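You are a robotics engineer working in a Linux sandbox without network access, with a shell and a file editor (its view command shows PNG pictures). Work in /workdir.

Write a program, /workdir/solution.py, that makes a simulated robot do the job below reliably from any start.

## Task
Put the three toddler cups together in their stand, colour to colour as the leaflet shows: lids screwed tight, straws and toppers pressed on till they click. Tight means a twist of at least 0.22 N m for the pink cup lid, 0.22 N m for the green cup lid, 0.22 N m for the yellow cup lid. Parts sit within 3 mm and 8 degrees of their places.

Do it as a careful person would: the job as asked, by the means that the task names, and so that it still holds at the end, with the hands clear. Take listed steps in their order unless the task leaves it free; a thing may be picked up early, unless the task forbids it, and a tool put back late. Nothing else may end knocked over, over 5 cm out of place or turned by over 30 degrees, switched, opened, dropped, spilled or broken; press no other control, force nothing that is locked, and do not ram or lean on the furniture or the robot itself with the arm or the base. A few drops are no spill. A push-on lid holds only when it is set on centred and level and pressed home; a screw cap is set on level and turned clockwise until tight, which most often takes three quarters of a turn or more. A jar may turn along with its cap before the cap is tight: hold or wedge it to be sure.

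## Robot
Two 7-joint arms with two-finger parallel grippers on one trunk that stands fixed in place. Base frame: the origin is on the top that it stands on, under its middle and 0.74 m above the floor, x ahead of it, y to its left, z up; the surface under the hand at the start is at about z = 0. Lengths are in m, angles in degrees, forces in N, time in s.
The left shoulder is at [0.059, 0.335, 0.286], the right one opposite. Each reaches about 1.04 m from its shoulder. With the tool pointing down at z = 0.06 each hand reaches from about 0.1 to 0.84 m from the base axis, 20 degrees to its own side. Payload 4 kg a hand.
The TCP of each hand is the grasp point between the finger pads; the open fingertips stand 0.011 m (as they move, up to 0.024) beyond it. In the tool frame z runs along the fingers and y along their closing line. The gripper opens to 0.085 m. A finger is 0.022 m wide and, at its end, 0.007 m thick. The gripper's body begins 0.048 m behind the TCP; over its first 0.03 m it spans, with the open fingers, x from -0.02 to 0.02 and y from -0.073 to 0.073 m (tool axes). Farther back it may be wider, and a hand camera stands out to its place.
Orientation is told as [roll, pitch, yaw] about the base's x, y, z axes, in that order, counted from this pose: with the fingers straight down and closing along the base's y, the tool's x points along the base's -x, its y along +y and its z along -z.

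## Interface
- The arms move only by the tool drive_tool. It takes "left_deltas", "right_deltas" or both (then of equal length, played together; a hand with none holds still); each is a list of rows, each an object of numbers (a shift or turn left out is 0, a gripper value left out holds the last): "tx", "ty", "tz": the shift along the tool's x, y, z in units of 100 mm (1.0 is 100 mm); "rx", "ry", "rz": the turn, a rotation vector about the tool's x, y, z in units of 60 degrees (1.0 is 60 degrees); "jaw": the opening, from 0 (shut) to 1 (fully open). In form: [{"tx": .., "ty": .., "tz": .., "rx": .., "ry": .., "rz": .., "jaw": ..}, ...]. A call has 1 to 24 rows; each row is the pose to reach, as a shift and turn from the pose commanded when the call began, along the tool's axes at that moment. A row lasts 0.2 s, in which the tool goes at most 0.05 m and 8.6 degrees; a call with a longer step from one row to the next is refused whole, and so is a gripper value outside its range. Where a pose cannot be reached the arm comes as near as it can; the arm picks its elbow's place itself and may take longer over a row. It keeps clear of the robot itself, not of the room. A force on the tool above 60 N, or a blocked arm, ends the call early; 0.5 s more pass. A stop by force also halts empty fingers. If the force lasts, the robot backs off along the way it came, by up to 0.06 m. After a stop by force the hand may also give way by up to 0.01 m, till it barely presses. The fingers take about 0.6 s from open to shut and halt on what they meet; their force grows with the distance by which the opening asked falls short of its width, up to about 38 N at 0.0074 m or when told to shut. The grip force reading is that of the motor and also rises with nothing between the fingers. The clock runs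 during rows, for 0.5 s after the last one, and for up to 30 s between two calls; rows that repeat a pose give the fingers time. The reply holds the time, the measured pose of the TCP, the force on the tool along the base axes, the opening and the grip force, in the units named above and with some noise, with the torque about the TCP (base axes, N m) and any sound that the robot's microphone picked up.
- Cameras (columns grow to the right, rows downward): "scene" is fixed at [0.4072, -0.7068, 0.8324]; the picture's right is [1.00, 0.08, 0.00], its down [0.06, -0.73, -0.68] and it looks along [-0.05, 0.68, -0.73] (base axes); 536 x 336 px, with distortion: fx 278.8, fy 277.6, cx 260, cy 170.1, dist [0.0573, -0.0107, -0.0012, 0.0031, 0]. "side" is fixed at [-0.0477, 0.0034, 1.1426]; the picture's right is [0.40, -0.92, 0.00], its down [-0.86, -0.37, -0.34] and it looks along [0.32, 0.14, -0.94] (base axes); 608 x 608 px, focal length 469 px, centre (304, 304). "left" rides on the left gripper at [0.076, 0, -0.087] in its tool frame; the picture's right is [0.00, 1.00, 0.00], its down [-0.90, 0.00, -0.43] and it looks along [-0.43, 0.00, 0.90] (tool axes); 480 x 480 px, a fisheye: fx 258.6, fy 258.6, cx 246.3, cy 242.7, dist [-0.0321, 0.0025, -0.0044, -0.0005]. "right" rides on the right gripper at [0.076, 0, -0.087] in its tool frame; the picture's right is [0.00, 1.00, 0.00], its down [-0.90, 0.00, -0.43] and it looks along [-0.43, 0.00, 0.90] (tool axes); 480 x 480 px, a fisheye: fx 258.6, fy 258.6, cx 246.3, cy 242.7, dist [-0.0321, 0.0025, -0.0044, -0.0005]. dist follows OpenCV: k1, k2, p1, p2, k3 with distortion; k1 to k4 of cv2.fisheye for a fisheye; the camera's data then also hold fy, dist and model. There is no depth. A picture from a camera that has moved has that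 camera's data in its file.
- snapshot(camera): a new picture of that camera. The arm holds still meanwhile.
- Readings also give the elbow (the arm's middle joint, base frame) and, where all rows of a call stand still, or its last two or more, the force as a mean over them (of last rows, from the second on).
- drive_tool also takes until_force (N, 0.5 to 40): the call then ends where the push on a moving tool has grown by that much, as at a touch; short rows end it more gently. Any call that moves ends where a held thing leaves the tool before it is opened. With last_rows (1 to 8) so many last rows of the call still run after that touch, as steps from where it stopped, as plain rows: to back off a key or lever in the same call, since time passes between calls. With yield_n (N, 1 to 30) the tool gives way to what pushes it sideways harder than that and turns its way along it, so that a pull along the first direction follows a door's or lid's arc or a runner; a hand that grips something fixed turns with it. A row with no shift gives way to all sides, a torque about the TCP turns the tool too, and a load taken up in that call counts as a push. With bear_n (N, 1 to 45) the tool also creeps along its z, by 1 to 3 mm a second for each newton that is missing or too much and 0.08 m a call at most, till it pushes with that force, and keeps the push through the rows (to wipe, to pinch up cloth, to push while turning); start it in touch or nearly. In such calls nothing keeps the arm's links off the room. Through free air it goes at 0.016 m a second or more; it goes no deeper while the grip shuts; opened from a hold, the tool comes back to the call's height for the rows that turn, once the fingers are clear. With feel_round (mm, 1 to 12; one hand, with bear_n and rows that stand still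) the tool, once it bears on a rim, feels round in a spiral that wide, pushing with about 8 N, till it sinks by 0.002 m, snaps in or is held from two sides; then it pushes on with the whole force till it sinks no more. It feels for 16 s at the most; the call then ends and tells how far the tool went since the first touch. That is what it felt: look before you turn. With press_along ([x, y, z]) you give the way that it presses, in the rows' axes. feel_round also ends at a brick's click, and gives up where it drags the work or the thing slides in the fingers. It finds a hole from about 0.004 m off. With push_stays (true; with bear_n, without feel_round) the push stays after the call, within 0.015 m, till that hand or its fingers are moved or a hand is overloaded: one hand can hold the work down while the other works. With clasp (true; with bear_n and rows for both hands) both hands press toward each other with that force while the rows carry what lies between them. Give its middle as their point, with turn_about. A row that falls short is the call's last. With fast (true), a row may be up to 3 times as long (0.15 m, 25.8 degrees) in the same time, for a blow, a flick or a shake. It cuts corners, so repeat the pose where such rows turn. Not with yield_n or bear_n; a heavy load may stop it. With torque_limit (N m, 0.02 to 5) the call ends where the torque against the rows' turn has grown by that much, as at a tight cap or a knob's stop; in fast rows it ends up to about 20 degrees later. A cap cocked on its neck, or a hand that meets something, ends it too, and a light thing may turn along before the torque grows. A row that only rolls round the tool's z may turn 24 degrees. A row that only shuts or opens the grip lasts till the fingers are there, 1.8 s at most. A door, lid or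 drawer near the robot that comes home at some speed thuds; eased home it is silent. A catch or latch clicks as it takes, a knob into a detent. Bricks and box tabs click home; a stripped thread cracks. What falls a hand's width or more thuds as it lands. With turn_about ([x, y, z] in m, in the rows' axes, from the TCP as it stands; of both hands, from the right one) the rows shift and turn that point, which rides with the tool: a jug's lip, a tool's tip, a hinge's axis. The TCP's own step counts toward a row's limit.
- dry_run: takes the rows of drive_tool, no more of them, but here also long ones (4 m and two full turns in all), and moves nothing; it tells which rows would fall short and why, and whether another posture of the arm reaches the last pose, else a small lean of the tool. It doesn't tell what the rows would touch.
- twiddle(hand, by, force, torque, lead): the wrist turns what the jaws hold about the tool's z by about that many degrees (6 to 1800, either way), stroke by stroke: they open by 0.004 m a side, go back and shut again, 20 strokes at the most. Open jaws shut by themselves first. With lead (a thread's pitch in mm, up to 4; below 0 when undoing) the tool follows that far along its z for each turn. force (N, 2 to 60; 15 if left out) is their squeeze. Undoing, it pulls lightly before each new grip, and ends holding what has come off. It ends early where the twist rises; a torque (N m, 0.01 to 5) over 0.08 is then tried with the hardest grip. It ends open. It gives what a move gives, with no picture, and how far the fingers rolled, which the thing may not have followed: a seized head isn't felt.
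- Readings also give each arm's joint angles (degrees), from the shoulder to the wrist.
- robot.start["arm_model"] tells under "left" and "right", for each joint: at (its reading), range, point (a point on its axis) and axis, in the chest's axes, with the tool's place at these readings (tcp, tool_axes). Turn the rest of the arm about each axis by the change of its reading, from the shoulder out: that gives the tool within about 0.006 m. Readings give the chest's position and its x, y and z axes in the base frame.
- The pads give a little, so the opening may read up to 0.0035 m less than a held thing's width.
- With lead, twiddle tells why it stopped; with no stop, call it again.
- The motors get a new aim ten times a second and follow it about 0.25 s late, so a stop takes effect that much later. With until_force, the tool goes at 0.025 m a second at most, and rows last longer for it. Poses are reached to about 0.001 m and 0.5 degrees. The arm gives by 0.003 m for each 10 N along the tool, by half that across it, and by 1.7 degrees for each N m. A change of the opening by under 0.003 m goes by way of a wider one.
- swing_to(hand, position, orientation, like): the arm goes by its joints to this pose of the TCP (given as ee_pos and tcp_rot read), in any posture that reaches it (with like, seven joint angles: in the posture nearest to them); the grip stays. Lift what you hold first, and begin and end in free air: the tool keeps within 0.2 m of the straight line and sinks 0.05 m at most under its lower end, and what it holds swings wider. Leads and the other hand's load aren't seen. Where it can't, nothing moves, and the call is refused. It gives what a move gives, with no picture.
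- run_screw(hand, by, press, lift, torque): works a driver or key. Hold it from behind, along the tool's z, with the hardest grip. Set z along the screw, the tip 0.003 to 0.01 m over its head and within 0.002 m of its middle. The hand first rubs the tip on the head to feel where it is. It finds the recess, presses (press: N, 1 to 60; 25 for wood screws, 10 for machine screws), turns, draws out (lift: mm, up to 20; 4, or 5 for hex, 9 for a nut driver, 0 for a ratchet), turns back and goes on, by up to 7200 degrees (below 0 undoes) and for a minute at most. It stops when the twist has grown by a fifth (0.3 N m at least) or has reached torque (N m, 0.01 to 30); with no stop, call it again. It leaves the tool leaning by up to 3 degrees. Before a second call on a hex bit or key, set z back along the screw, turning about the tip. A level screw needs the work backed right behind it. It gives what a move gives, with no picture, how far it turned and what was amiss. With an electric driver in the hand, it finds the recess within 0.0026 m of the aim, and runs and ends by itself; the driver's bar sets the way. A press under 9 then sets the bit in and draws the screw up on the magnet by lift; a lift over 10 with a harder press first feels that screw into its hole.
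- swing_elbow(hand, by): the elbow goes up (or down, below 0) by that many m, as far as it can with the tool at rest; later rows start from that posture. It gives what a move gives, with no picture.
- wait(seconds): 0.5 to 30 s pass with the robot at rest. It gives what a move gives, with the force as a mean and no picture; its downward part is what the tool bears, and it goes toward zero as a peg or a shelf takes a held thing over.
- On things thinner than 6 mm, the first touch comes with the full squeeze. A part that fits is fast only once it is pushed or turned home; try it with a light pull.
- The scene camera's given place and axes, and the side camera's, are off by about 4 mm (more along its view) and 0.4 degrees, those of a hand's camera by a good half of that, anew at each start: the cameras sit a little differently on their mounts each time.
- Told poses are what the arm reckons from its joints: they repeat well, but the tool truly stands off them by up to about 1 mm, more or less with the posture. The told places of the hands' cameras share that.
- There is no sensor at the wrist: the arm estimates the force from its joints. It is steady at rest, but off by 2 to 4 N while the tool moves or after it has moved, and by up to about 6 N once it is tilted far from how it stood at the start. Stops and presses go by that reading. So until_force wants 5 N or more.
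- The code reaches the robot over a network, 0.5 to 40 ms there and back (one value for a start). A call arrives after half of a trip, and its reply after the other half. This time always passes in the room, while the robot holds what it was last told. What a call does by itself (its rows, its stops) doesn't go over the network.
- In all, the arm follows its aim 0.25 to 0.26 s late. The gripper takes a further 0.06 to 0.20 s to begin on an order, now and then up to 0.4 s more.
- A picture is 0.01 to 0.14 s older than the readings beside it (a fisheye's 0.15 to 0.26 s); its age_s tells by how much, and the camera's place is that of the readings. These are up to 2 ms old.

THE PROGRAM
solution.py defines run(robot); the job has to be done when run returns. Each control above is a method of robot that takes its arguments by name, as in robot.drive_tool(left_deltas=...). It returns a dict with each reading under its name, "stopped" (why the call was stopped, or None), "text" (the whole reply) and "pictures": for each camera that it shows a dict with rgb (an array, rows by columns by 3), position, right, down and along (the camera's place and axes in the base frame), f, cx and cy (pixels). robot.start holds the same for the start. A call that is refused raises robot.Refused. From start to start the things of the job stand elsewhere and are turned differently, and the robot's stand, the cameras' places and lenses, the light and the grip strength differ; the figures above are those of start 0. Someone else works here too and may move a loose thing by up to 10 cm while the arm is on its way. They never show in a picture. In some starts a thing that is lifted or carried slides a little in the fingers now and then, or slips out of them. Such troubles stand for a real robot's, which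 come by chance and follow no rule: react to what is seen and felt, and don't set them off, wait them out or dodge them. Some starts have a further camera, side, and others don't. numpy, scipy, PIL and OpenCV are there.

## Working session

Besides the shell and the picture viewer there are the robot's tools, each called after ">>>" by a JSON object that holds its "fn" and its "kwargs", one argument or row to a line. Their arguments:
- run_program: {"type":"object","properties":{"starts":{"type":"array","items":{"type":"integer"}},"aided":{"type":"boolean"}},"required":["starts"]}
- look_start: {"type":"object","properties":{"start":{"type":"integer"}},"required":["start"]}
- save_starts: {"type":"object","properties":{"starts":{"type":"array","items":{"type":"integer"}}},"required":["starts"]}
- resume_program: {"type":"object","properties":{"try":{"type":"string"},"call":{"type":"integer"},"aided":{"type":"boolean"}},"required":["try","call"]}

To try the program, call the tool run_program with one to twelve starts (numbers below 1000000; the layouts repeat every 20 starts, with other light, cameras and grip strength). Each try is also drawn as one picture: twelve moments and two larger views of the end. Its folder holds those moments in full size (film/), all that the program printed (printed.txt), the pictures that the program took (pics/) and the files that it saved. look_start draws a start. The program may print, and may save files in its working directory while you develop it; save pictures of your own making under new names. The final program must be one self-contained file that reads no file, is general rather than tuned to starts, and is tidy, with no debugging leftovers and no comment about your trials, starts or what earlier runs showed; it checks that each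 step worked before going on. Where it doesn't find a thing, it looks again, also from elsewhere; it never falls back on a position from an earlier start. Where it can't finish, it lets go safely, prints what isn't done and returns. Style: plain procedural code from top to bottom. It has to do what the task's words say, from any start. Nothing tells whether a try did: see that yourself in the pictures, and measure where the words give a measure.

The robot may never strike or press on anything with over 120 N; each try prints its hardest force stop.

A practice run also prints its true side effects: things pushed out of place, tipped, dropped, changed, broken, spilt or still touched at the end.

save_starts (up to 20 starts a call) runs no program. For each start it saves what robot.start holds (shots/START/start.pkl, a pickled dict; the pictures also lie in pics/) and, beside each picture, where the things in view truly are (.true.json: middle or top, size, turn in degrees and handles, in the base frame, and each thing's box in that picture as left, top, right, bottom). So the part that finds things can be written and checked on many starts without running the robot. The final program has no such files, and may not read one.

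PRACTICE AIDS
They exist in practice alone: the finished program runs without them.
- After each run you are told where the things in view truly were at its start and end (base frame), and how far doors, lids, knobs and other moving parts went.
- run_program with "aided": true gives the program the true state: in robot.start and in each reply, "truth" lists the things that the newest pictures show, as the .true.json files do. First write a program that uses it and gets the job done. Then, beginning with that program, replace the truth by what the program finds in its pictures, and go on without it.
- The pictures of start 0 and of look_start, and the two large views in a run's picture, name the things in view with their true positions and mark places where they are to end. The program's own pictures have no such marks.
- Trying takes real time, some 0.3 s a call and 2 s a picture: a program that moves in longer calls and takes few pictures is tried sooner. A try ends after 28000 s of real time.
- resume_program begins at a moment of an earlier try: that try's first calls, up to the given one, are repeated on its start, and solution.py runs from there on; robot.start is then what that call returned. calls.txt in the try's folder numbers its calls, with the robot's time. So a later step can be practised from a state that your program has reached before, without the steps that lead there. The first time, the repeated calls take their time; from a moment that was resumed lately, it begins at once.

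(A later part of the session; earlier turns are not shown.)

```bash
cd /workdir; cat src/g_find.py src/h_move.py
```

```text
# ---------------------------------------------------------------- finding the parts

def floor_at(point):
    if (np.abs(in_frame(world["stand"], point)[:2] + [0, .006]) < [.15, .05]).all():
        return PLATE_TOP
    return TRAY_FLOOR * any((np.abs(in_frame(tray, point)[:2]) < TRAY_HALF).all() for tray in world["trays"])


def resting(kind, middle, tilt, azimuth=0.):
    """The pose of a part that rests with its middle over a point, its axis tilted that way."""
    axis = np.cos(np.radians(tilt)) * UP + np.sin(np.radians(tilt)) * heading(azimuth)
    lowest = min(z * axis[2] - r * norm(axis[:2]) for z, r in PROFILES[kind])
    return at_height(middle - axis * length_of(kind) / 2, floor_at(middle) - lowest), axis


def is_upright(pose):
    return abs(pose[1][2]) > .99


def slack(pose, shift, swing=0., lift=0.):
    """The freedoms of a resting part: over the table, and round and about if it lies."""
    shifts = [(shift, 0, 0), (0, shift, 0)] + [(0, 0, lift)] * (lift > 0)
    if is_upright(pose):
        return freedoms(shifts)
    return freedoms(shifts, [swing * UP, min(swing, 4) * across(pose[1])[0]])


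def all_ways(pose, shift, swing):
    return freedoms(shift * np.eye(3), swing * np.array(across(pose[1])))


def best_views(views, point, things, count):
    """The nearest views that show a point."""
    showing = [view for view in views if sample(view["clear"], project(view, point)) > .5]
    showing.sort(key=lambda view: norm(view["eye"] - point))
    return [view for view in showing[:count + 3] if in_sight(view["eye"], point, things)][:count]


def tint(part):
    return "pale" if part["kind"] == "seal" else part["colour"]


def on_table(points):
    """Which points lie over the open table top."""
    x, y = world["corner"]
    off = points[..., :2] - world["leaflet"]
    in_front = (off[..., 0] < -.004) | (np.abs(off[..., 1]) > LEAFLET_HALF + .004)
    within = (points[..., :2] > [x - .7, y - .005]) & (points[..., :2] < [x - .005, y + 1.085])
    return in_front & within.all(-1) & (norm(points[..., :2]) > .055)


def table_grid(cell):
    x, y = world["corner"]
    return level_grid(np.arange(x - .72, x + .04, cell), np.arange(y - .08, y + 1.12, cell), .016)


def colour_spots(views, colour, things):
    """Places on the table where something of this colour is."""
    grid = table_grid(.003)
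    seen = merged(views, lambda view: view[colour], grid) * on_table(grid)
    seen = cv2.GaussianBlur(seen, (0, 0), 1.5) + .3 * cv2.GaussianBlur(seen, (0, 0), 6)
    spots = [grid[i, j] for i, j in peaks(seen, 13, 30) if seen[i, j] > .25]
    return [spot for spot in spots if distance(spot + .016 * UP, things) > 0][:9]


def rough_fit(kind, colour, spot, tilt, views):
    """The best place, and heading, for a part with this tilt near a spot; and its match."""
    standing = tilt % 180 == 0
    steps = np.linspace(-.012, .012, 9) if standing else np.linspace(-.02, .02, 11)
    twists = np.pad(level_grid(steps, steps, 0).reshape(-1, 3), ((0, 0), (0, 3)))
    pose, score = None, -1
    for azimuth in np.arange(0, 360, 360 if standing else 30):
        scores = match(kind, colour, resting(kind, spot, tilt, azimuth), views[:2], twists, spot, 3)
        if scores.max() > score:
            pose, score = resting(kind, spot + twists[scores.argmax(), :3], tilt, azimuth), scores.max()
    if score < .15:
        return pose, score
    return search(kind, colour, pose, views, slack(pose, .003, 10, 0 if standing else .002), 4, 100)


def free_fit(kind, colour, pose, views, above=-1.):
    """The best pose of a part that may lean on something, from a rough one; and its match."""
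    for shift, swing in ((.007, 14), (.003, 6)):
        pose, score = search(kind, colour, pose, views, all_ways(pose, shift, swing), 6, 200, above)
    return pose, score


def tube_guesses(views):
    """Poses of toppled seals along the thin pale streaks that the views show."""
    cell = .002
    grid = table_grid(cell)
    x, y = np.meshgrid(*[np.arange(-7, 8) * cell] * 2, indexing="ij")
    layers = [merged(views, lambda view: np.log(view["rgb"][..., 1] + np.float32(40)), grid * [1, 1, z / .016])
              for z in (.011, .016, .021)]
    pale = ramp(merged(views, lambda view: view["pale"], grid), .2, .5) * on_table(grid)
    best, best_azimuth = np.zeros(pale.shape), np.zeros(pale.shape)
    for angle in np.arange(0, 180, 6):
        ux, uy, _ = heading(angle)
        bands = [(np.abs(x * ux + y * uy) < .011) * np.exp(-((y * ux - x * uy - offset) / .0016) ** 2)
                 for offset in (0, .0065, -.0065)]
        ridges = []
        for layer in layers:
            middle, left, right = (cv2.filter2D(layer, -1, band / band.sum()) for band in bands)
            ridges.append(pale * np.arctan(20 * (middle - np.maximum(left, right) + .15 * np.abs(left - right))))
        for azimuth in (angle, angle + 180):
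            beyond, *tube = (np.roll(ridges[k], np.round(-ahead * heading(azimuth)[:2] / cell).astype(int), (0, 1))
                             for k, ahead in ((0, -.068), (0, -.036), (1, -.015), (2, .006)))
            score = np.mean(tube, 0) + np.min(tube, 0) - np.maximum(beyond, 0)
            best_azimuth[score > best] = azimuth
            best = np.maximum(best, score)
    return [resting("seal", grid[i, j] + shift * heading(best_azimuth[i, j]), 76, best_azimuth[i, j] + back)
            for i, j in peaks(best, 11, 28) if best[i, j] > .05 for shift, back in ((0, 0), (-.02, 180))]


def hidden_up_to(kind, pose):
    """The height up to which a loose part is hidden: a seal stands upright only in a peg."""
    return .04 if kind == "seal" and pose[1][2] > .9 else -1.


def seal_fit(pose, views):
    """A seal's pose near a guess, and its match."""
    ways, above = freedoms(np.diag([.003, .003, .001]), np.diag([2, 2, 0])[:2]), hidden_up_to("seal", pose)
    if not is_upright(pose):
        side = across(pose[1])[0]
        slides = np.array([[*(ahead * unit(pose[1] * [1, 1, 0]) + aside * side + up * UP), 0, 0, yaw]
                           for ahead in np.arange(-.034, .035, .002) for aside in (-.004, 0, .004)
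                           for up in (0, .004) for yaw in (-.06, 0, .06)])
        middle = middle_of("seal", pose)
        pose = shifted_pose(pose, middle, slides[match("seal", "pale", pose, views[:2], slides, middle, 3).argmax()])
        ways = freedoms([.003 * pose[1], .002 * side, .003 * UP], [3 * UP, 4 * side])
    pose, score = search("seal", "pale", pose, views[:3], ways, 4, 120, above)
    return search("seal", "pale", pose, views, .4 * ways, 3, 120, above) if score > .13 else (pose, score)


def adopt(candidates, missing, least):
    """Gives each missing part the best of the poses found for it that is not taken up by another."""
    for score, kind, colour, pose in sorted(candidates, key=lambda candidate: -candidate[0]):
        takers = [part for part in missing if part["pose"] is None and (part["kind"], tint(part)) == (kind, colour)]
        if score > least and takers and on_table(middle_of(kind, pose)):
            taken = solids([cylinder for part in world["parts"] if part["pose"]
                            for cylinder in part_cylinders(part["kind"], part["pose"])])
            if distance(pose[0] + np.outer([.2, .5, .85], pose[1]) * length_of(kind), taken).min() > .003:
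                takers[0].update(pose=pose, score=score)


def find_parts(views, missing, near=None):
    """Looks for the missing parts in these views, everywhere or within 0.16 m of a point."""
    def wanted(colour):
        return sorted({part["kind"] for part in missing if part["pose"] is None and tint(part) == colour})

    def in_range(point):
        return near is None or norm((point - near)[:2]) < .16

    candidates = []
    for upright in (True, False):
        things = obstacles()
        for colour in filter(wanted, COLOURS):
            for spot in filter(in_range, colour_spots(views, colour, things)):
                showing = best_views(views, spot, things, 4)
                for kind in wanted(colour):
                    for tilt in RESTS[kind][:1] if upright else RESTS[kind]:
                        pose, score = rough_fit(kind, colour, spot, tilt, showing)
                        candidates.append((score, kind, colour, pose))
                        if not upright and score > .2:
                            pose, score = free_fit(kind, colour, pose, showing)
                            candidates.append((score - .08, kind, colour, pose))
        adopt(candidates, missing, .55 if upright else .3)
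    if wanted("pale"):
        things = obstacles()
        for guess in tube_guesses(views) + [(at_height(top, TRAY_FLOOR), UP) for top, _ in pegs()]:
            if in_range(guess[0]):
                pose, score = seal_fit(guess, best_views(views, middle_of("seal", guess), things, 6))
                doubted = any(norm(middle_of("seal", pose) - place) < .015 for place in world["doubted"])
                candidates.append((score - .1 * doubted, "seal", "pale", pose))
        adopt(candidates, missing, .25)
# ---------------------------------------------------------------- moving
# Whatever goes wrong on the way raises RuntimeError; the main loop recovers from it.

def command(name, **arguments):
    reply = getattr(world["robot"], name)(**arguments)
    if "left_ee_pos" in reply:
        world["readings"] = reply
    if "snap" in reply["text"] and world["current"]:
        world["current"]["clicked"] = True
    reason = reply.get("stopped") or ""
    if any(words in reason for words in ("left the tool", "blocked", "passed its limit")):
        raise RuntimeError(reason)
    return reply


def joints_of(hand):
    return np.array(world["readings"][hand + "_joint angles"])


def opening_of(hand):
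    return world["readings"][hand + "_width"]


def look(hand):
    command("wait", seconds=.5)
    return make_view(hand, command("snapshot", camera=hand)["pictures"][hand], world["readings"])


def set_opening(hand, opening):
    command("drive_tool", **{hand + "_deltas": [{"jaw": float(min(1, opening / FULL_OPENING))}]})


def drive(hand, tcp, axes, step=.02, **options):
    """Moves the tool in a straight line, by this step a row."""
    start, start_axes = tool_pose(hand)
    shift, twist = (tcp - start) @ start_axes, Rotation.from_matrix(start_axes.T @ axes).as_rotvec(degrees=True)
    count = int(np.clip(np.ceil(max(norm(shift) / step, norm(twist) / 4)), 1, 24))
    whole = np.r_[shift / .1, twist / 60]
    rows = [dict(zip(("tx", "ty", "tz", "rx", "ry", "rz"), (whole * (k + 1) / count).tolist())) for k in range(count)]
    return command("drive_tool", **{hand + "_deltas": rows}, **options)


def roll(hand, degrees, step, **options):
    """Turns the tool about its own axis, clockwise as seen from the wrist."""
    count = int(np.clip(np.ceil(abs(degrees) / step), 1, 24))
    rows = [{"rz": float(degrees / 60 * (k + 1) / count)} for k in range(count)]
    return command("drive_tool", **{hand + "_deltas": rows}, **options)


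def rise(hand, by, step=.012, **options):
    tcp, axes = tool_pose(hand)
    return drive(hand, tcp + by * UP, axes, step, **options)


def is_near(hand, tcp, axes, metres, degrees):
    here, here_axes = tool_pose(hand)
    return norm(here - tcp) < metres and angle_between(here_axes.T, axes.T).max() < degrees


def align(hand, tcp, axes, tries=3):
    """Brings the tool exactly to a pose close by."""
    for _ in range(tries):
        if not is_near(hand, tcp, axes, .00025, .2):
            drive(hand, tcp, axes)


def hand_shape(hand):
    """The hand and what it holds, as spheres in tool axes."""
    loads = [load_spheres(part["kind"], part["in hand"]) for part in world["parts"] if part.get("holder") == hand]
    return np.concatenate([hand_spheres(opening_of(hand))] + loads)


def swing_is_clear(hand, start, end, offset, spheres, things, margin):
    """Whether the arm can go from one posture to another; offset is the model's error at the first."""
    share = np.linspace(0, 1, int(travel(start, end) / 1.5) + 4)[:, None]
    joints = start + share * (end - start)
    tcp, axes = forward(hand, joints)[2:]
    tcp = tcp + (1 - share) * offset
    bulge = norm(np.cross(tcp - tcp[0], unit(tcp[-1] - tcp[0]))).max()
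    if bulge > .16 or tcp[:, 2].min() < tcp[[0, -1], 2].min() - .035:
        return False
    strides = norm(np.diff(carried(spheres[-1:], tcp, axes)[:, 0], axis=0)) + norm(np.diff(tcp, axis=0))
    gone = np.r_[0, np.cumsum(strides)] / 2
    for room, enough in ((hand_clearance(spheres, tcp, axes, things), margin),
                         (arm_clearance(hand, joints, things), .005)):
        needed = np.minimum(room[0] + 7 * margin * gone, room[-1] + 7 * margin * (gone[-1] - gone)) - .002
        if (room < np.minimum(needed, enough)).any():
            return False
    return True


def nearest_posture(hand, tcp, axes, like):
    """The easiest posture for a pose, coming from another; and its cost, infinite if there is none."""
    options = postures(hand, tcp, axes)
    cost = np.nan_to_num(strain(options) + travel(options, like), nan=np.inf, posinf=np.inf)
    best = cost.argmin(-1)[..., None]
    return np.take_along_axis(options, best[..., None], -2)[..., 0, :], cost.min(-1)


def waypoints(hand, start, goal, spheres, things, margin, count):
    """Roomy postures above and round the two ends of a way, and between them."""
    groups = [start + rng.uniform(-.1, 1.1, (8 * count, 1)) * (goal - start) + rng.normal(0, 20, (8 * count, 7))]
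    for end in (start, goal):
        tcp, axes = forward(hand, end)[2:]
        shifts = rng.normal(0, .04, (4 * count, 3)) + rng.uniform(0, .2, (4 * count, 1)) * (UP - axes[:, 2]) / 2
        turns = rng.normal(0, 10, (4 * count, 3))
        shifts[:4], turns[:4] = np.outer([.03, .07, .12, .2], UP), 0
        axes = Rotation.from_rotvec(turns, degrees=True).as_matrix() @ axes
        groups.append(nearest_posture(hand, tcp + shifts, axes, end)[0])
    stops = []
    for group, least, most in zip(groups, (2 * margin, margin, margin), (count, count // 3, count // 3)):
        group = group[np.isfinite(strain(group))]
        if len(group):
            room = hand_clearance(spheres, *forward(hand, group)[2:], things)
            stops += list(group[(room > least) & (arm_clearance(hand, group, things) > .005)][:most])
    return stops


def route(hand, goal, margin, count, direct):
    """Postures to swing through, one after another, from here to the goal; or None."""
    start, spheres, things = joints_of(hand), hand_shape(hand), obstacles(hand)
    offset = tool_pose(hand)[0] - forward(hand, start)[2]
    if direct and swing_is_clear(hand, start, goal, offset, spheres, things, margin):
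        return [goal]
    nodes = np.array([start, goal] + waypoints(hand, start, goal, spheres, things, margin, count))
    cost = travel(nodes[:, None], nodes[None]) + 15
    cost[0, 1] = np.inf
    clear = set()
    for _ in range(15 * count):
        before = dijkstra(cost, indices=0, return_predecessors=True)[1]
        path = [1]
        while path[0] > 0:
            path.insert(0, before[path[0]])
        if path[0] < 0:
            return None
        for a, b in zip(path, path[1:]):
            if (a, b) in clear or swing_is_clear(hand, nodes[a], nodes[b], offset * (a == 0), spheres, things, margin):
                clear.add((a, b))
            else:
                cost[a, b] = cost[b, a] = np.inf
                break
        else:
            return list(nodes[path[1:]])
    return None


def go(hand, tcp, axes, like=None):
    """Swings the arm to a pose in free air, along a clear way."""
    goal, cost = nearest_posture(hand, tcp, axes, joints_of(hand) if like is None else like)
    if not np.isfinite(cost):
        raise RuntimeError("a pose is out of reach")
    if travel(goal, joints_of(hand)) < 10 and is_near(hand, tcp, axes, .002, 2):
        return
    if hand_clearance(hand_shape(hand), tcp, axes, obstacles(hand)) < -.001:
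        raise RuntimeError("there is no room for the hand")
    direct = True
    for margin, count in ((.02, 40), (.012, 60), (.008, 90), (.006, 90)):
        path = route(hand, goal, margin, count, direct)
        try:
            for joints in path or ():
                position, turned = forward(hand, joints)[2:]
                orientation = Rotation.from_matrix(turned @ FINGERS_DOWN).as_euler("xyz", degrees=True)
                command("swing_to", hand=hand, position=position.tolist(), orientation=orientation.tolist(),
                        like=joints.tolist())
        except world["robot"].Refused:
            direct, path = False, None
        if path:
            return
    raise RuntimeError("there is no clear way for the arm")


def parked(hand):
    """The pose and posture in which an arm waits."""
    tcp, axes = np.array([.29, .5 if hand == "left" else -.42, .34]), leaning(0, 0)
    return tcp, axes, postures(hand, tcp, axes)[0]


def park(hand):
    go(hand, *parked(hand))


def ready(hand, opening):
    """Gets the other arm out of the way, and opens this hand where there is room for that."""
    park(other(hand))
    if abs(opening_of(hand) - opening) > .003:
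        room = hand_clearance(hand_spheres(opening), *tool_pose(hand), obstacles(hand))
        if opening > opening_of(hand) and room < 0:
            park(hand)
        set_opening(hand, opening)
```

```bash
cd /workdir; cat src/i_plan.py src/j_sight.py
```

```text
# ---------------------------------------------------------------- choosing grips and viewpoints

def grips_of(kind, holds=None):
    """Ways to hold a part: its pose in tool axes, its width there, the hand's lean and a cost."""
    grips = []
    for low, high, width, cost in holds or HOLDS[kind]:
        tip = fingertip(width)
        corners = np.array([(x, 0, tip - z) for x in (-PAD_HALF, PAD_HALF) for z in (0, .02)])
        for lean in np.arange(-135, 136, 15):
            axis = np.array([np.sin(np.radians(lean)), 0, -np.cos(np.radians(lean))])
            for aside, depth in ((0, .007), (-.006, .004), (.006, .004)) if lean else ((0, .007),):
                anchor = np.array([aside, 0, tip - depth])
                for extra in (0, .005):
                    foot = anchor - axis * (low + extra + ((anchor - corners) @ axis).max())
                    line = foot + np.arange(low, high, .001)[:, None] * axis
                    bite = np.sum((np.abs(line[:, 0]) < PAD_HALF - .0005) & (line[:, 2] < tip - .0005))
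                    ball = foot + .026 * axis
                    if bite >= 7 and (kind != "topper" or abs(ball[0]) < .007 and ball[2] < tip - .004):
                        grips.append({"in hand": (foot, axis), "width": width, "lean": abs(lean),
                                      "cost": cost + 2 * max(0, 14 - bite) + 1000 * (extra + abs(aside))})
    return grips


def tilt_cost(degrees):
    return .6 * degrees + .008 * degrees ** 2


def tool_on(pose, in_hand, closing):
    """The tool's pose when it holds a part at this pose, with its closing line as near to this as can be."""
    def frame(axis, line):
        line = unit(line - axis * (line @ axis)[..., None])
        return tool_axes(axis, line)

    axes = frame(pose[1], np.asarray(closing, float)) @ frame(in_hand[1], np.array([0, 1., 0])).T
    return pose[0] - axes @ in_hand[0], axes


def split_at(things, point):
    """Obstacles as two sets: what lies flat or stands right under a point, and the rest."""
    cylinders, boxes, spheres = things
    under = norm(cylinders[:, :2] - point[:2]) < .008
    flat = [box for box in boxes if box[0][2] + box[1][2] < RING_TOP]
    tall = [box for box in boxes if box[0][2] + box[1][2] >= RING_TOP]
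    return (cylinders[under], flat, spheres[:0]), (cylinders[~under], tall, spheres)


def crowding(spheres, tcp, axes, support, hazards):
    """A cost that grows as the hand nears a hazard, and is infinite where it touches anything."""
    points = carried(spheres, tcp, axes)
    room = distance(points, hazards) - spheres[:, 3]
    free = (room.min(-1) > 0) & ((distance(points, support) - spheres[:, 3]).min(-1) > 0)
    return np.where(free, 10 * (np.clip(1 - room / .012, 0, 1) ** 2).sum(-1), np.inf)


def stances(hand, kind, pose, grip, lift, things):
    """The ways for one hand to stand at a part with this grip, come up to it and lift it."""
    tcp, axes = tool_on(pose, grip["in hand"], circle(pose[1], 24))
    fingers = axes[:, :, 2]
    ends = [tcp, tcp - STAND_OFF * fingers, tcp + lift * UP]
    joints = [postures(hand, end, axes) for end in ends]
    cost = np.max([strain(q) for q in joints], 0) + tilt_cost(angle_between(fingers, -UP))[:, None]
    cost[fingers[:, 2] > -.1] = np.inf
    usable = np.isfinite(cost).any(1)
    if not usable.any():
        return None
    tcp, axes, fingers, cost, joints = tcp[usable], axes[usable], fingers[usable], cost[usable], joints[0][usable]
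    shut, sets = hand_spheres(grip["width"]), split_at(things, pose[0])
    tight = np.max([crowding(shut, tcp + share * lift * UP, axes, *sets) for share in (0, .5, 1)], 0)
    openings = np.minimum(grip["width"] + np.array([.018, .009]), FULL_OPENING)
    wide = [extra + np.max([crowding(hand_spheres(opening), tcp, axes, *sets),
                            crowding(hand_spheres(opening), tcp - .3 * STAND_OFF * fingers, axes, *sets),
                            crowding(hand_spheres(max(opening, PEEP)), tcp - STAND_OFF * fingers, axes, *sets)], 0)
            for opening, extra in zip(openings, (0, 12))]
    cost = cost + np.maximum(tight, np.min(wide, 0))[:, None]
    i, k = np.nonzero(np.isfinite(cost))
    room = arm_clearance(hand, joints[i, k], things) if len(i) else np.zeros(0)
    i, k, room = i[room > 0], k[room > 0], room[room > 0]
    if not len(i):
        return None
    return {"closing": axes[i, :, 1], "joints": joints[i, k], "opening": openings[np.argmin(wide, 0)][i],
            "cost": cost[i, k] + 800 * np.clip(.04 - room, 0, 1)}


def stance_at(options, k):
    return {key: values[k] for key, values in options.items()}


def lift_for(part):
    """How far a loose part has to be lifted to hang clear."""
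    foot = part["pose"][0]
    in_ring = any(norm((foot - ring_place(colour, 0))[:2]) < .025 for colour in COLOURS)
    return max(LIFT, in_ring * (HOVER[part["kind"]] - foot[2]))


def plan_carry(part, goal, lift):
    """The best hand, grip and two stances for taking a part to a goal pose; or None."""
    kind, best = part["kind"], None
    things = {hand: obstacles(hand, part_of(kind, part["colour"]), parked(other(hand))[2]) for hand in HANDS}

    def least_cost(grip):
        tilts = [abs(angle_between(pose[1], UP) - grip["lean"]) for pose in (part["pose"], goal)]
        return grip["cost"] + sum(map(tilt_cost, tilts))

    for grip in sorted(grips_of(kind), key=least_cost):
        if least_cost(grip) > (best["cost"] - 20 if best else 300):
            break
        body = solids(part_cylinders(kind, grip["in hand"]))
        if hand_clearance(hand_spheres(grip["width"] + .009), np.zeros(3), np.eye(3), body) < -.0005:
            continue
        for hand in HANDS:
            pick = stances(hand, kind, part["pose"], grip, lift_for(part), things[hand])
            put = pick and stances(hand, kind, goal, grip, lift, things[hand])
            if not put:
                continue
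            way = travel(pick["joints"], joints_of(hand))
            beyond = max(0, -SIDE[hand] * part["pose"][0][1] - .15)
            cost = (pick["cost"] + .1 * way - 15 * (way < 25) + 400 * beyond)[:, None] + put["cost"] + grip["cost"]
            cost += .2 * travel(pick["joints"][:, None], put["joints"]) + 50 * part["failed with"].count(hand)
            i, j = np.unravel_index(cost.argmin(), cost.shape)
            if not best or cost[i, j] < best["cost"]:
                best = {"hand": hand, "grip": grip, "cost": cost[i, j],
                        "pick": stance_at(pick, i), "put": stance_at(put, j)}
    return best


def plan_put(part, goal, lift, like):
    """The stance for putting a held part down as it now sits in the fingers."""
    hand = part["holder"]
    put = stances(hand, part["kind"], goal, part, lift, obstacles(hand))
    if not put:
        raise RuntimeError("it sits badly in the fingers")
    return stance_at(put, (put["cost"] + .5 * travel(put["joints"], like)).argmin())


def viewpoint(hand, part, target, axes, like, aside=0., slant=0.):
    """Where the tool, turned this way, best stands for a close look at a point of a part; or None."""
    spheres, things, screens = hand_shape(hand), obstacles(hand), obstacles(hand, part)
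    pitch, sideways, far = (grid.ravel() for grid in np.meshgrid(
        np.radians([-22, -12, 0, 10, 22, 32, 42]), [-.3, -.15, 0, .15, .3], np.arange(.14, .33, .02)))
    rays = unit(np.stack([-np.sin(pitch), sideways, np.cos(pitch)], -1))
    tcp = target - (far[:, None] * rays + CAMERA) @ axes.T
    joints, effort = nearest_posture(hand, tcp, axes, like)
    cost = 600 * far + .3 * effort + 60 * np.abs(np.abs(sideways) - aside)
    cost += (.5 + slant / 20) * np.abs(angle_between(rays @ axes.T, -UP) - slant)
    own = np.zeros((0, 8)), [], spheres[spheres[:, 2] > -.05] + [0, 0, 0, .015]
    for k in np.argsort(cost):
        if (np.isfinite(cost[k]) and hand_clearance(spheres, tcp[k], axes, things) > .018
                and arm_clearance(hand, joints[k], things) > .005
                and in_sight(CAMERA, CAMERA + far[k] * rays[k], own, .01)
                and in_sight(tcp[k] + axes @ CAMERA, target, screens)):
            return tcp[k], axes, joints[k]
    return None
# ---------------------------------------------------------------- looking closely

def part_of(kind, colour):
    return next(part for part in world["parts"] if (part["kind"], part["colour"]) == (kind, colour))


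def beneath(part):
    level = STEPS.index(part["kind"])
    return part_of(STEPS[level - 1], part["colour"]) if level else None


def loose_parts():
    return [part for part in world["parts"] if not part["seated"] and not part["holder"]]


def stack_of(colour):
    return [part for part in world["parts"] if part["seated"] and part["colour"] == colour]


def seat_of(part):
    """The pose in which a part is set into the stand."""
    below = beneath(part)
    place = below["pose"][0] if below else ring_place(part["colour"], 0)
    return at_height(place, LID_SET_ON if part["kind"] == "lid" else SEATED[part["kind"]]), UP


def held_pose(part, readings=None):
    tcp, axes = tool_pose(part["holder"], readings)
    return tcp + axes @ part["in hand"][0], axes @ part["in hand"][1]


def blanked(view, parts):
    """A view without the pixels that these parts cover."""
    clear = view["clear"].copy()
    for part in parts:
        pose = held_pose(part, view["readings"]) if part["holder"] else part["pose"]
        for low, high, radius in BULK[part["kind"]] if pose else ():
            rims = [pose[0] + z * pose[1] + (radius + .002) * circle(pose[1], 16) for z in (low, high)]
            pixels = project(view, np.concatenate(rims))
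            if np.abs(pixels).max() < 2000:
                cv2.fillConvexPoly(clear, cv2.convexHull(np.round(pixels).astype(np.int32)), 0)
    return {**view, "clear": clear}


def unscreened(views, part):
    """The views without the other parts that stand nearer to the camera than this one."""
    def reach(view, it):
        return norm(view["eye"] - middle_of(it["kind"], it["pose"]))

    def screens(view, it):
        below = it["seated"] and part["seated"] and it["colour"] == part["colour"]
        return it["holder"] or (it["pose"] is not None and not below and reach(view, it) < reach(view, part))

    return [blanked(view, [it for it in world["parts"] if it is not part and screens(view, it)]) for view in views]


def share_shown(kind, pose, view):
    return np.mean(sample(view["clear"], project(view, outline(kind, pose, view)[0])) > .5)


def has_gone(part, view):
    """Whether a view shows the place of a loose part well, and the part isn't there."""
    kind, pose = part["kind"], part["pose"]
    middle, (seen,) = middle_of(kind, pose), unscreened([view], part)
    return (norm(middle - view["eye"]) < .32 and share_shown(kind, pose, seen) > .7
            and in_sight(view["eye"], middle, obstacles(without=part))
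            and search(kind, tint(part), pose, [seen], slack(pose, .004, 5, .002), 5, 100)[1] < LEAST_MATCH)


def refresh(view, point):
    """Looks for those loose parts round a point that aren't where they were; returns them."""
    gone = [part for part in loose_parts()
            if part["pose"] and norm((part["pose"][0] - point)[:2]) < .2 and has_gone(part, view)]
    places = [middle_of(part["kind"], part["pose"]) for part in gone]
    world["doubted"] += places
    for part in gone:
        part["pose"] = None
    for part, place in zip(gone, places):
        find_parts([blanked(view, world["parts"])], [part], place)
    return gone


def measure(part, views):
    """Refines a loose part's pose from close views; returns its match."""
    kind, views = part["kind"], unscreened(views, part)
    ways = freedoms(np.diag([.004, .004, .002]), 4 * np.array(across(part["pose"][1])))
    pose, score = close_fit(kind, tint(part), part["pose"], views, ways)
    level = resting(kind, middle_of(kind, pose), 0 if pose[1][2] > 0 else 180)
    if kind != "seal" and angle_between(pose[1], level[1]) < 7 and abs(pose[0][2] - level[0][2]) < .003:
        pose = polish(kind, level, views, slack(level, .003))[0]
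    part["pose"] = pose
    return score


def inspect(part):
    """Finds a loose part anew in close views from several sides."""
    middle = middle_of(part["kind"], part["pose"])
    hand, views = "left" if middle[1] > 0 else "right", []
    ready(hand, FULL_OPENING)
    for azimuth, slant in ((0, 0), (70, 25), (-70, 25), (120, 25), (-120, 25)):
        axes = leaning(bearing(middle - shoulder(hand)) + azimuth, 0)
        spot = len(views) < 3 and viewpoint(hand, part, middle, axes, joints_of(hand), slant=slant)
        if spot:
            go(hand, *spot)
            views.append(look(hand))
    if views:
        part["pose"] = None
        find_parts([blanked(view, world["parts"]) for view in views], [part], middle)


def measure_in_hand(part, view):
    """Corrects the pose of a held part where it has clearly slid or turned in the fingers; returns its match."""
    kind, colour, pose = part["kind"], tint(part), held_pose(part)
    views = [blanked(view, stack_of(colour))]
    if share_shown(kind, pose, views[0]) < .8 * share_shown(kind, pose, view):
        views, colour = [view], None
    tcp, axes = tool_pose(part["holder"])
    x, y, z = axes.T
    middle, pads = middle_of(kind, pose), tcp + (fingertip(part["width"]) - .01) * z
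    swivel = np.radians(6) * np.r_[np.cross(y, middle - pads), y]
    ways = np.r_[freedoms([.003 * x, .004 * z, .0002 * y], [(4 if kind == "topper" else .3) * np.cross(y, pose[1])]),
                 [swivel]]
    steady = search(kind, colour, pose, views, freedoms(.0005 * axes.T, [.5 * y]), 3, 100)[1]
    if kind == "straw":   # too little of it shows between the fingers to tell more
        return steady
    guess, (found, score) = pose, search(kind, colour, pose, views, ways)
    for degrees in (-15, 15, -30, 30, -45, 45) if score < .6 else ():
        turned = shifted_pose(pose, pads, np.r_[0, 0, 0, np.radians(degrees) * y])
        far_found, far_score = search(kind, colour, turned, views, 1.5 * ways)
        if far_score > score + .1:
            guess, found, score = far_found, far_found, far_score
    if score < max(steady + .12, LEAST_MATCH):
        return steady
    foot, axis = polish(kind, found, views, ways, guess)[0]
    part["in hand"] = (foot - tcp) @ axes, axis @ axes
    return score


def move_stand(stand):
    """Takes the stand, and all that it holds, to be at a new pose."""
    for part in world["parts"]:
        if part["seated"]:
            foot, axis = part["pose"]
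            part["pose"] = in_base(stand, in_frame(world["stand"], foot)), turn(UP, stand[2] - world["stand"][2]) @ axis
    world["stand"] = stand


def measure_stand(views):
    """Refines the stand's pose from its dots; False if they aren't where they were."""
    sights = sight_dots([blanked(view, world["parts"]) for view in views], world["stand"])

    def misfit(x):
        places = dot_places(world["stand"] + x * [.001, .001, 1])
        return np.concatenate([(project(view, places[k]) - pixel) / .3 for view, k, pixel in sights] + [x / [5, 5, 1]])

    if sights:
        change = least_squares(misfit, np.full(3, .1), diff_step=.05, loss="soft_l1").x
        move_stand(world["stand"] + change * [.001, .001, 1])
    return bool(sights)


def measure_stack(part, views):
    """Refines where a stack stands from one of its parts; False if that isn't seen there."""
    kind, views, ways = part["kind"], unscreened(views, part), slack(part["pose"], .002)
    (foot, _), score = close_fit(kind, tint(part), part["pose"], views, ways, SHOWS_FROM[kind])
    if score > LEAST_MATCH and kind not in CLICKING:
        for it in stack_of(part["colour"]):
            it["pose"] = at_height(foot, it["pose"][0][2]), UP
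    return score > LEAST_MATCH - .1 * (kind in CLICKING)


def measure_seat(part, views):
    """Refines the place where a part is to go in; False if what takes it isn't seen."""
    found, below = measure_stand(views), beneath(part)
    if part["kind"] == "topper":
        found = measure_stack(beneath(below), views)
        below["pose"] = polish("straw", below["pose"], unscreened(views, below), slack(below["pose"], .001),
                               above=SHOWS_FROM["straw"])[0]
    elif below:
        found = measure_stack(below, views)
    return found


def is_seen_seated(part, hand):
    """Looks, if need be from several sides, whether a part sits where it was put."""
    if part["kind"] not in CLICKING and measure_stack(part, [look(hand)]):
        return True
    top = part["pose"][0] + length_of(part["kind"]) * UP
    for azimuth in bearing(tool_pose(hand)[1][:, 1]) + np.array([90, 180, 0, -90]):
        spot = viewpoint(hand, part, top, leaning(azimuth, 0), joints_of(hand), slant=42)
        if spot:
            go(hand, *spot)
            if measure_stack(part, [look(hand)]):
                return True
    return False


def lid_offset(lid, views):
    """The height of a lid's rim and its tilt."""
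    views, ways = unscreened(views, lid), all_ways(lid["pose"], .003, 3)
    foot, axis = close_fit("lid", lid["colour"], lid["pose"], views, ways, SHOWS_FROM["lid"])[0]
    return foot[2], angle_between(axis, UP)


# ---------------------------------------------------------------- looking the table over

def look_round(hand, shift=(0, 0), azimuth=0.):
    """Views of this arm's side of the table from above."""
    ready(hand, FULL_OPENING)
    views = []
    for place in SURVEY[hand]:
        place = np.r_[np.add(place, shift), .27]
        while hand_clearance(hand_shape(hand), place, leaning(azimuth, 0), obstacles(hand)) < .02 and place[2] < .33:
            place[2] += .02
        try:
            go(hand, place, leaning(azimuth, 0))
            views.append(look(hand))
        except RuntimeError as trouble:
            print("A viewpoint is left out:", trouble)
    return views


def calibrate_camera(hand, views):
    """Adds views of the stand from three sides, and finds the camera's mounting error."""
    park(other(hand))
    for _ in range(3):
        place, close = np.array([min(world["stand"][0], .33) - .03, world["stand"][1], .19]), []
        for azimuth in bearing(place - shoulder(hand)) + np.array([0, 115, -115]):
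            try:
                go(hand, place, leaning(azimuth, 0))
                close.append(look(hand))
            except RuntimeError as trouble:
                print("A viewpoint is left out:", trouble)
        if len(sight_dots(close, world["stand"])) >= 5:
            calibrate(hand, views + close)
            return
        views = []
        stand = find_stand(close or look_round(hand))
        world["stand"] = world["stand"] if stand is None else stand
    raise RuntimeError("the stand's dots can't be seen")


def take_stock(views):
    """Finds the stand and all loose parts anew in views of the whole table."""
    stand = find_stand(views) if not measure_stand(views) else None
    if stand is not None:
        move_stand(stand)
        measure_stand(views)
    strays = [part for part in loose_parts() if part["tries"] and (not beneath(part) or beneath(part)["seated"])]
    for part in loose_parts():
        part["pose"] = None
    for part in strays:
        kind, seat = part["kind"], seat_of(part)
        showing = best_views(views, seat[0] + length_of(kind) * UP, obstacles(), 4)
        pose, score = free_fit(kind, tint(part), seat, showing, SHOWS_FROM[kind])
        if score > .5 and pose[0][2] > seat[0][2] - .004:
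            part["pose"] = pose
    stacks = [part for part in world["parts"] if part["pose"]]
    find_parts([blanked(view, stacks) for view in views], loose_parts())


def survey():
    """Looks the whole table over again, each time from other places."""
    world["surveys"] += 1
    shift = .03 * heading(137. * world["surveys"])[:2] - [.02, 0]
    take_stock([view for hand in HANDS for view in look_round(hand, shift, 15. * (-1) ** world["surveys"])])
    world["unsure"] = False


def get_bearings(start):
    """Learns the room, the cameras' errors and where everything lies."""
    for hand in HANDS:
        picture = start["pictures"][hand]
        world["gains"][hand] = white_balance(picture["rgb"]).astype(np.float32)
        world["lever"][hand] = camera_axes(picture) @ (np.array(picture["position"]) - start[hand + "_ee_pos"])
    for shift in ((0, 0), (-.04, .03), (-.02, -.04)):
        views = {hand: look_round(hand, shift) for hand in HANDS}
        for hand in HANDS:
            gains = [white_balance(view["picture"]["rgb"]) for view in views[hand]]
            world["gains"][hand] = np.median(gains, 0).astype(np.float32)
            views[hand] = [make_view(hand, view["picture"], view["readings"]) for view in views[hand]]
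        stand = find_stand(views["left"] + views["right"])
        if stand is not None:
            break
    else:
        raise RuntimeError("the stand can't be found")
    world["stand"] = stand
    find_room(views["left"] + views["right"])
    for hand in HANDS[::-1]:
        calibrate_camera(hand, views[hand])
    views = views["left"] + views["right"]
    for view in views:
        remount(view, world["mount"][view["hand"]])
    find_room(views)
    take_stock(views)
```

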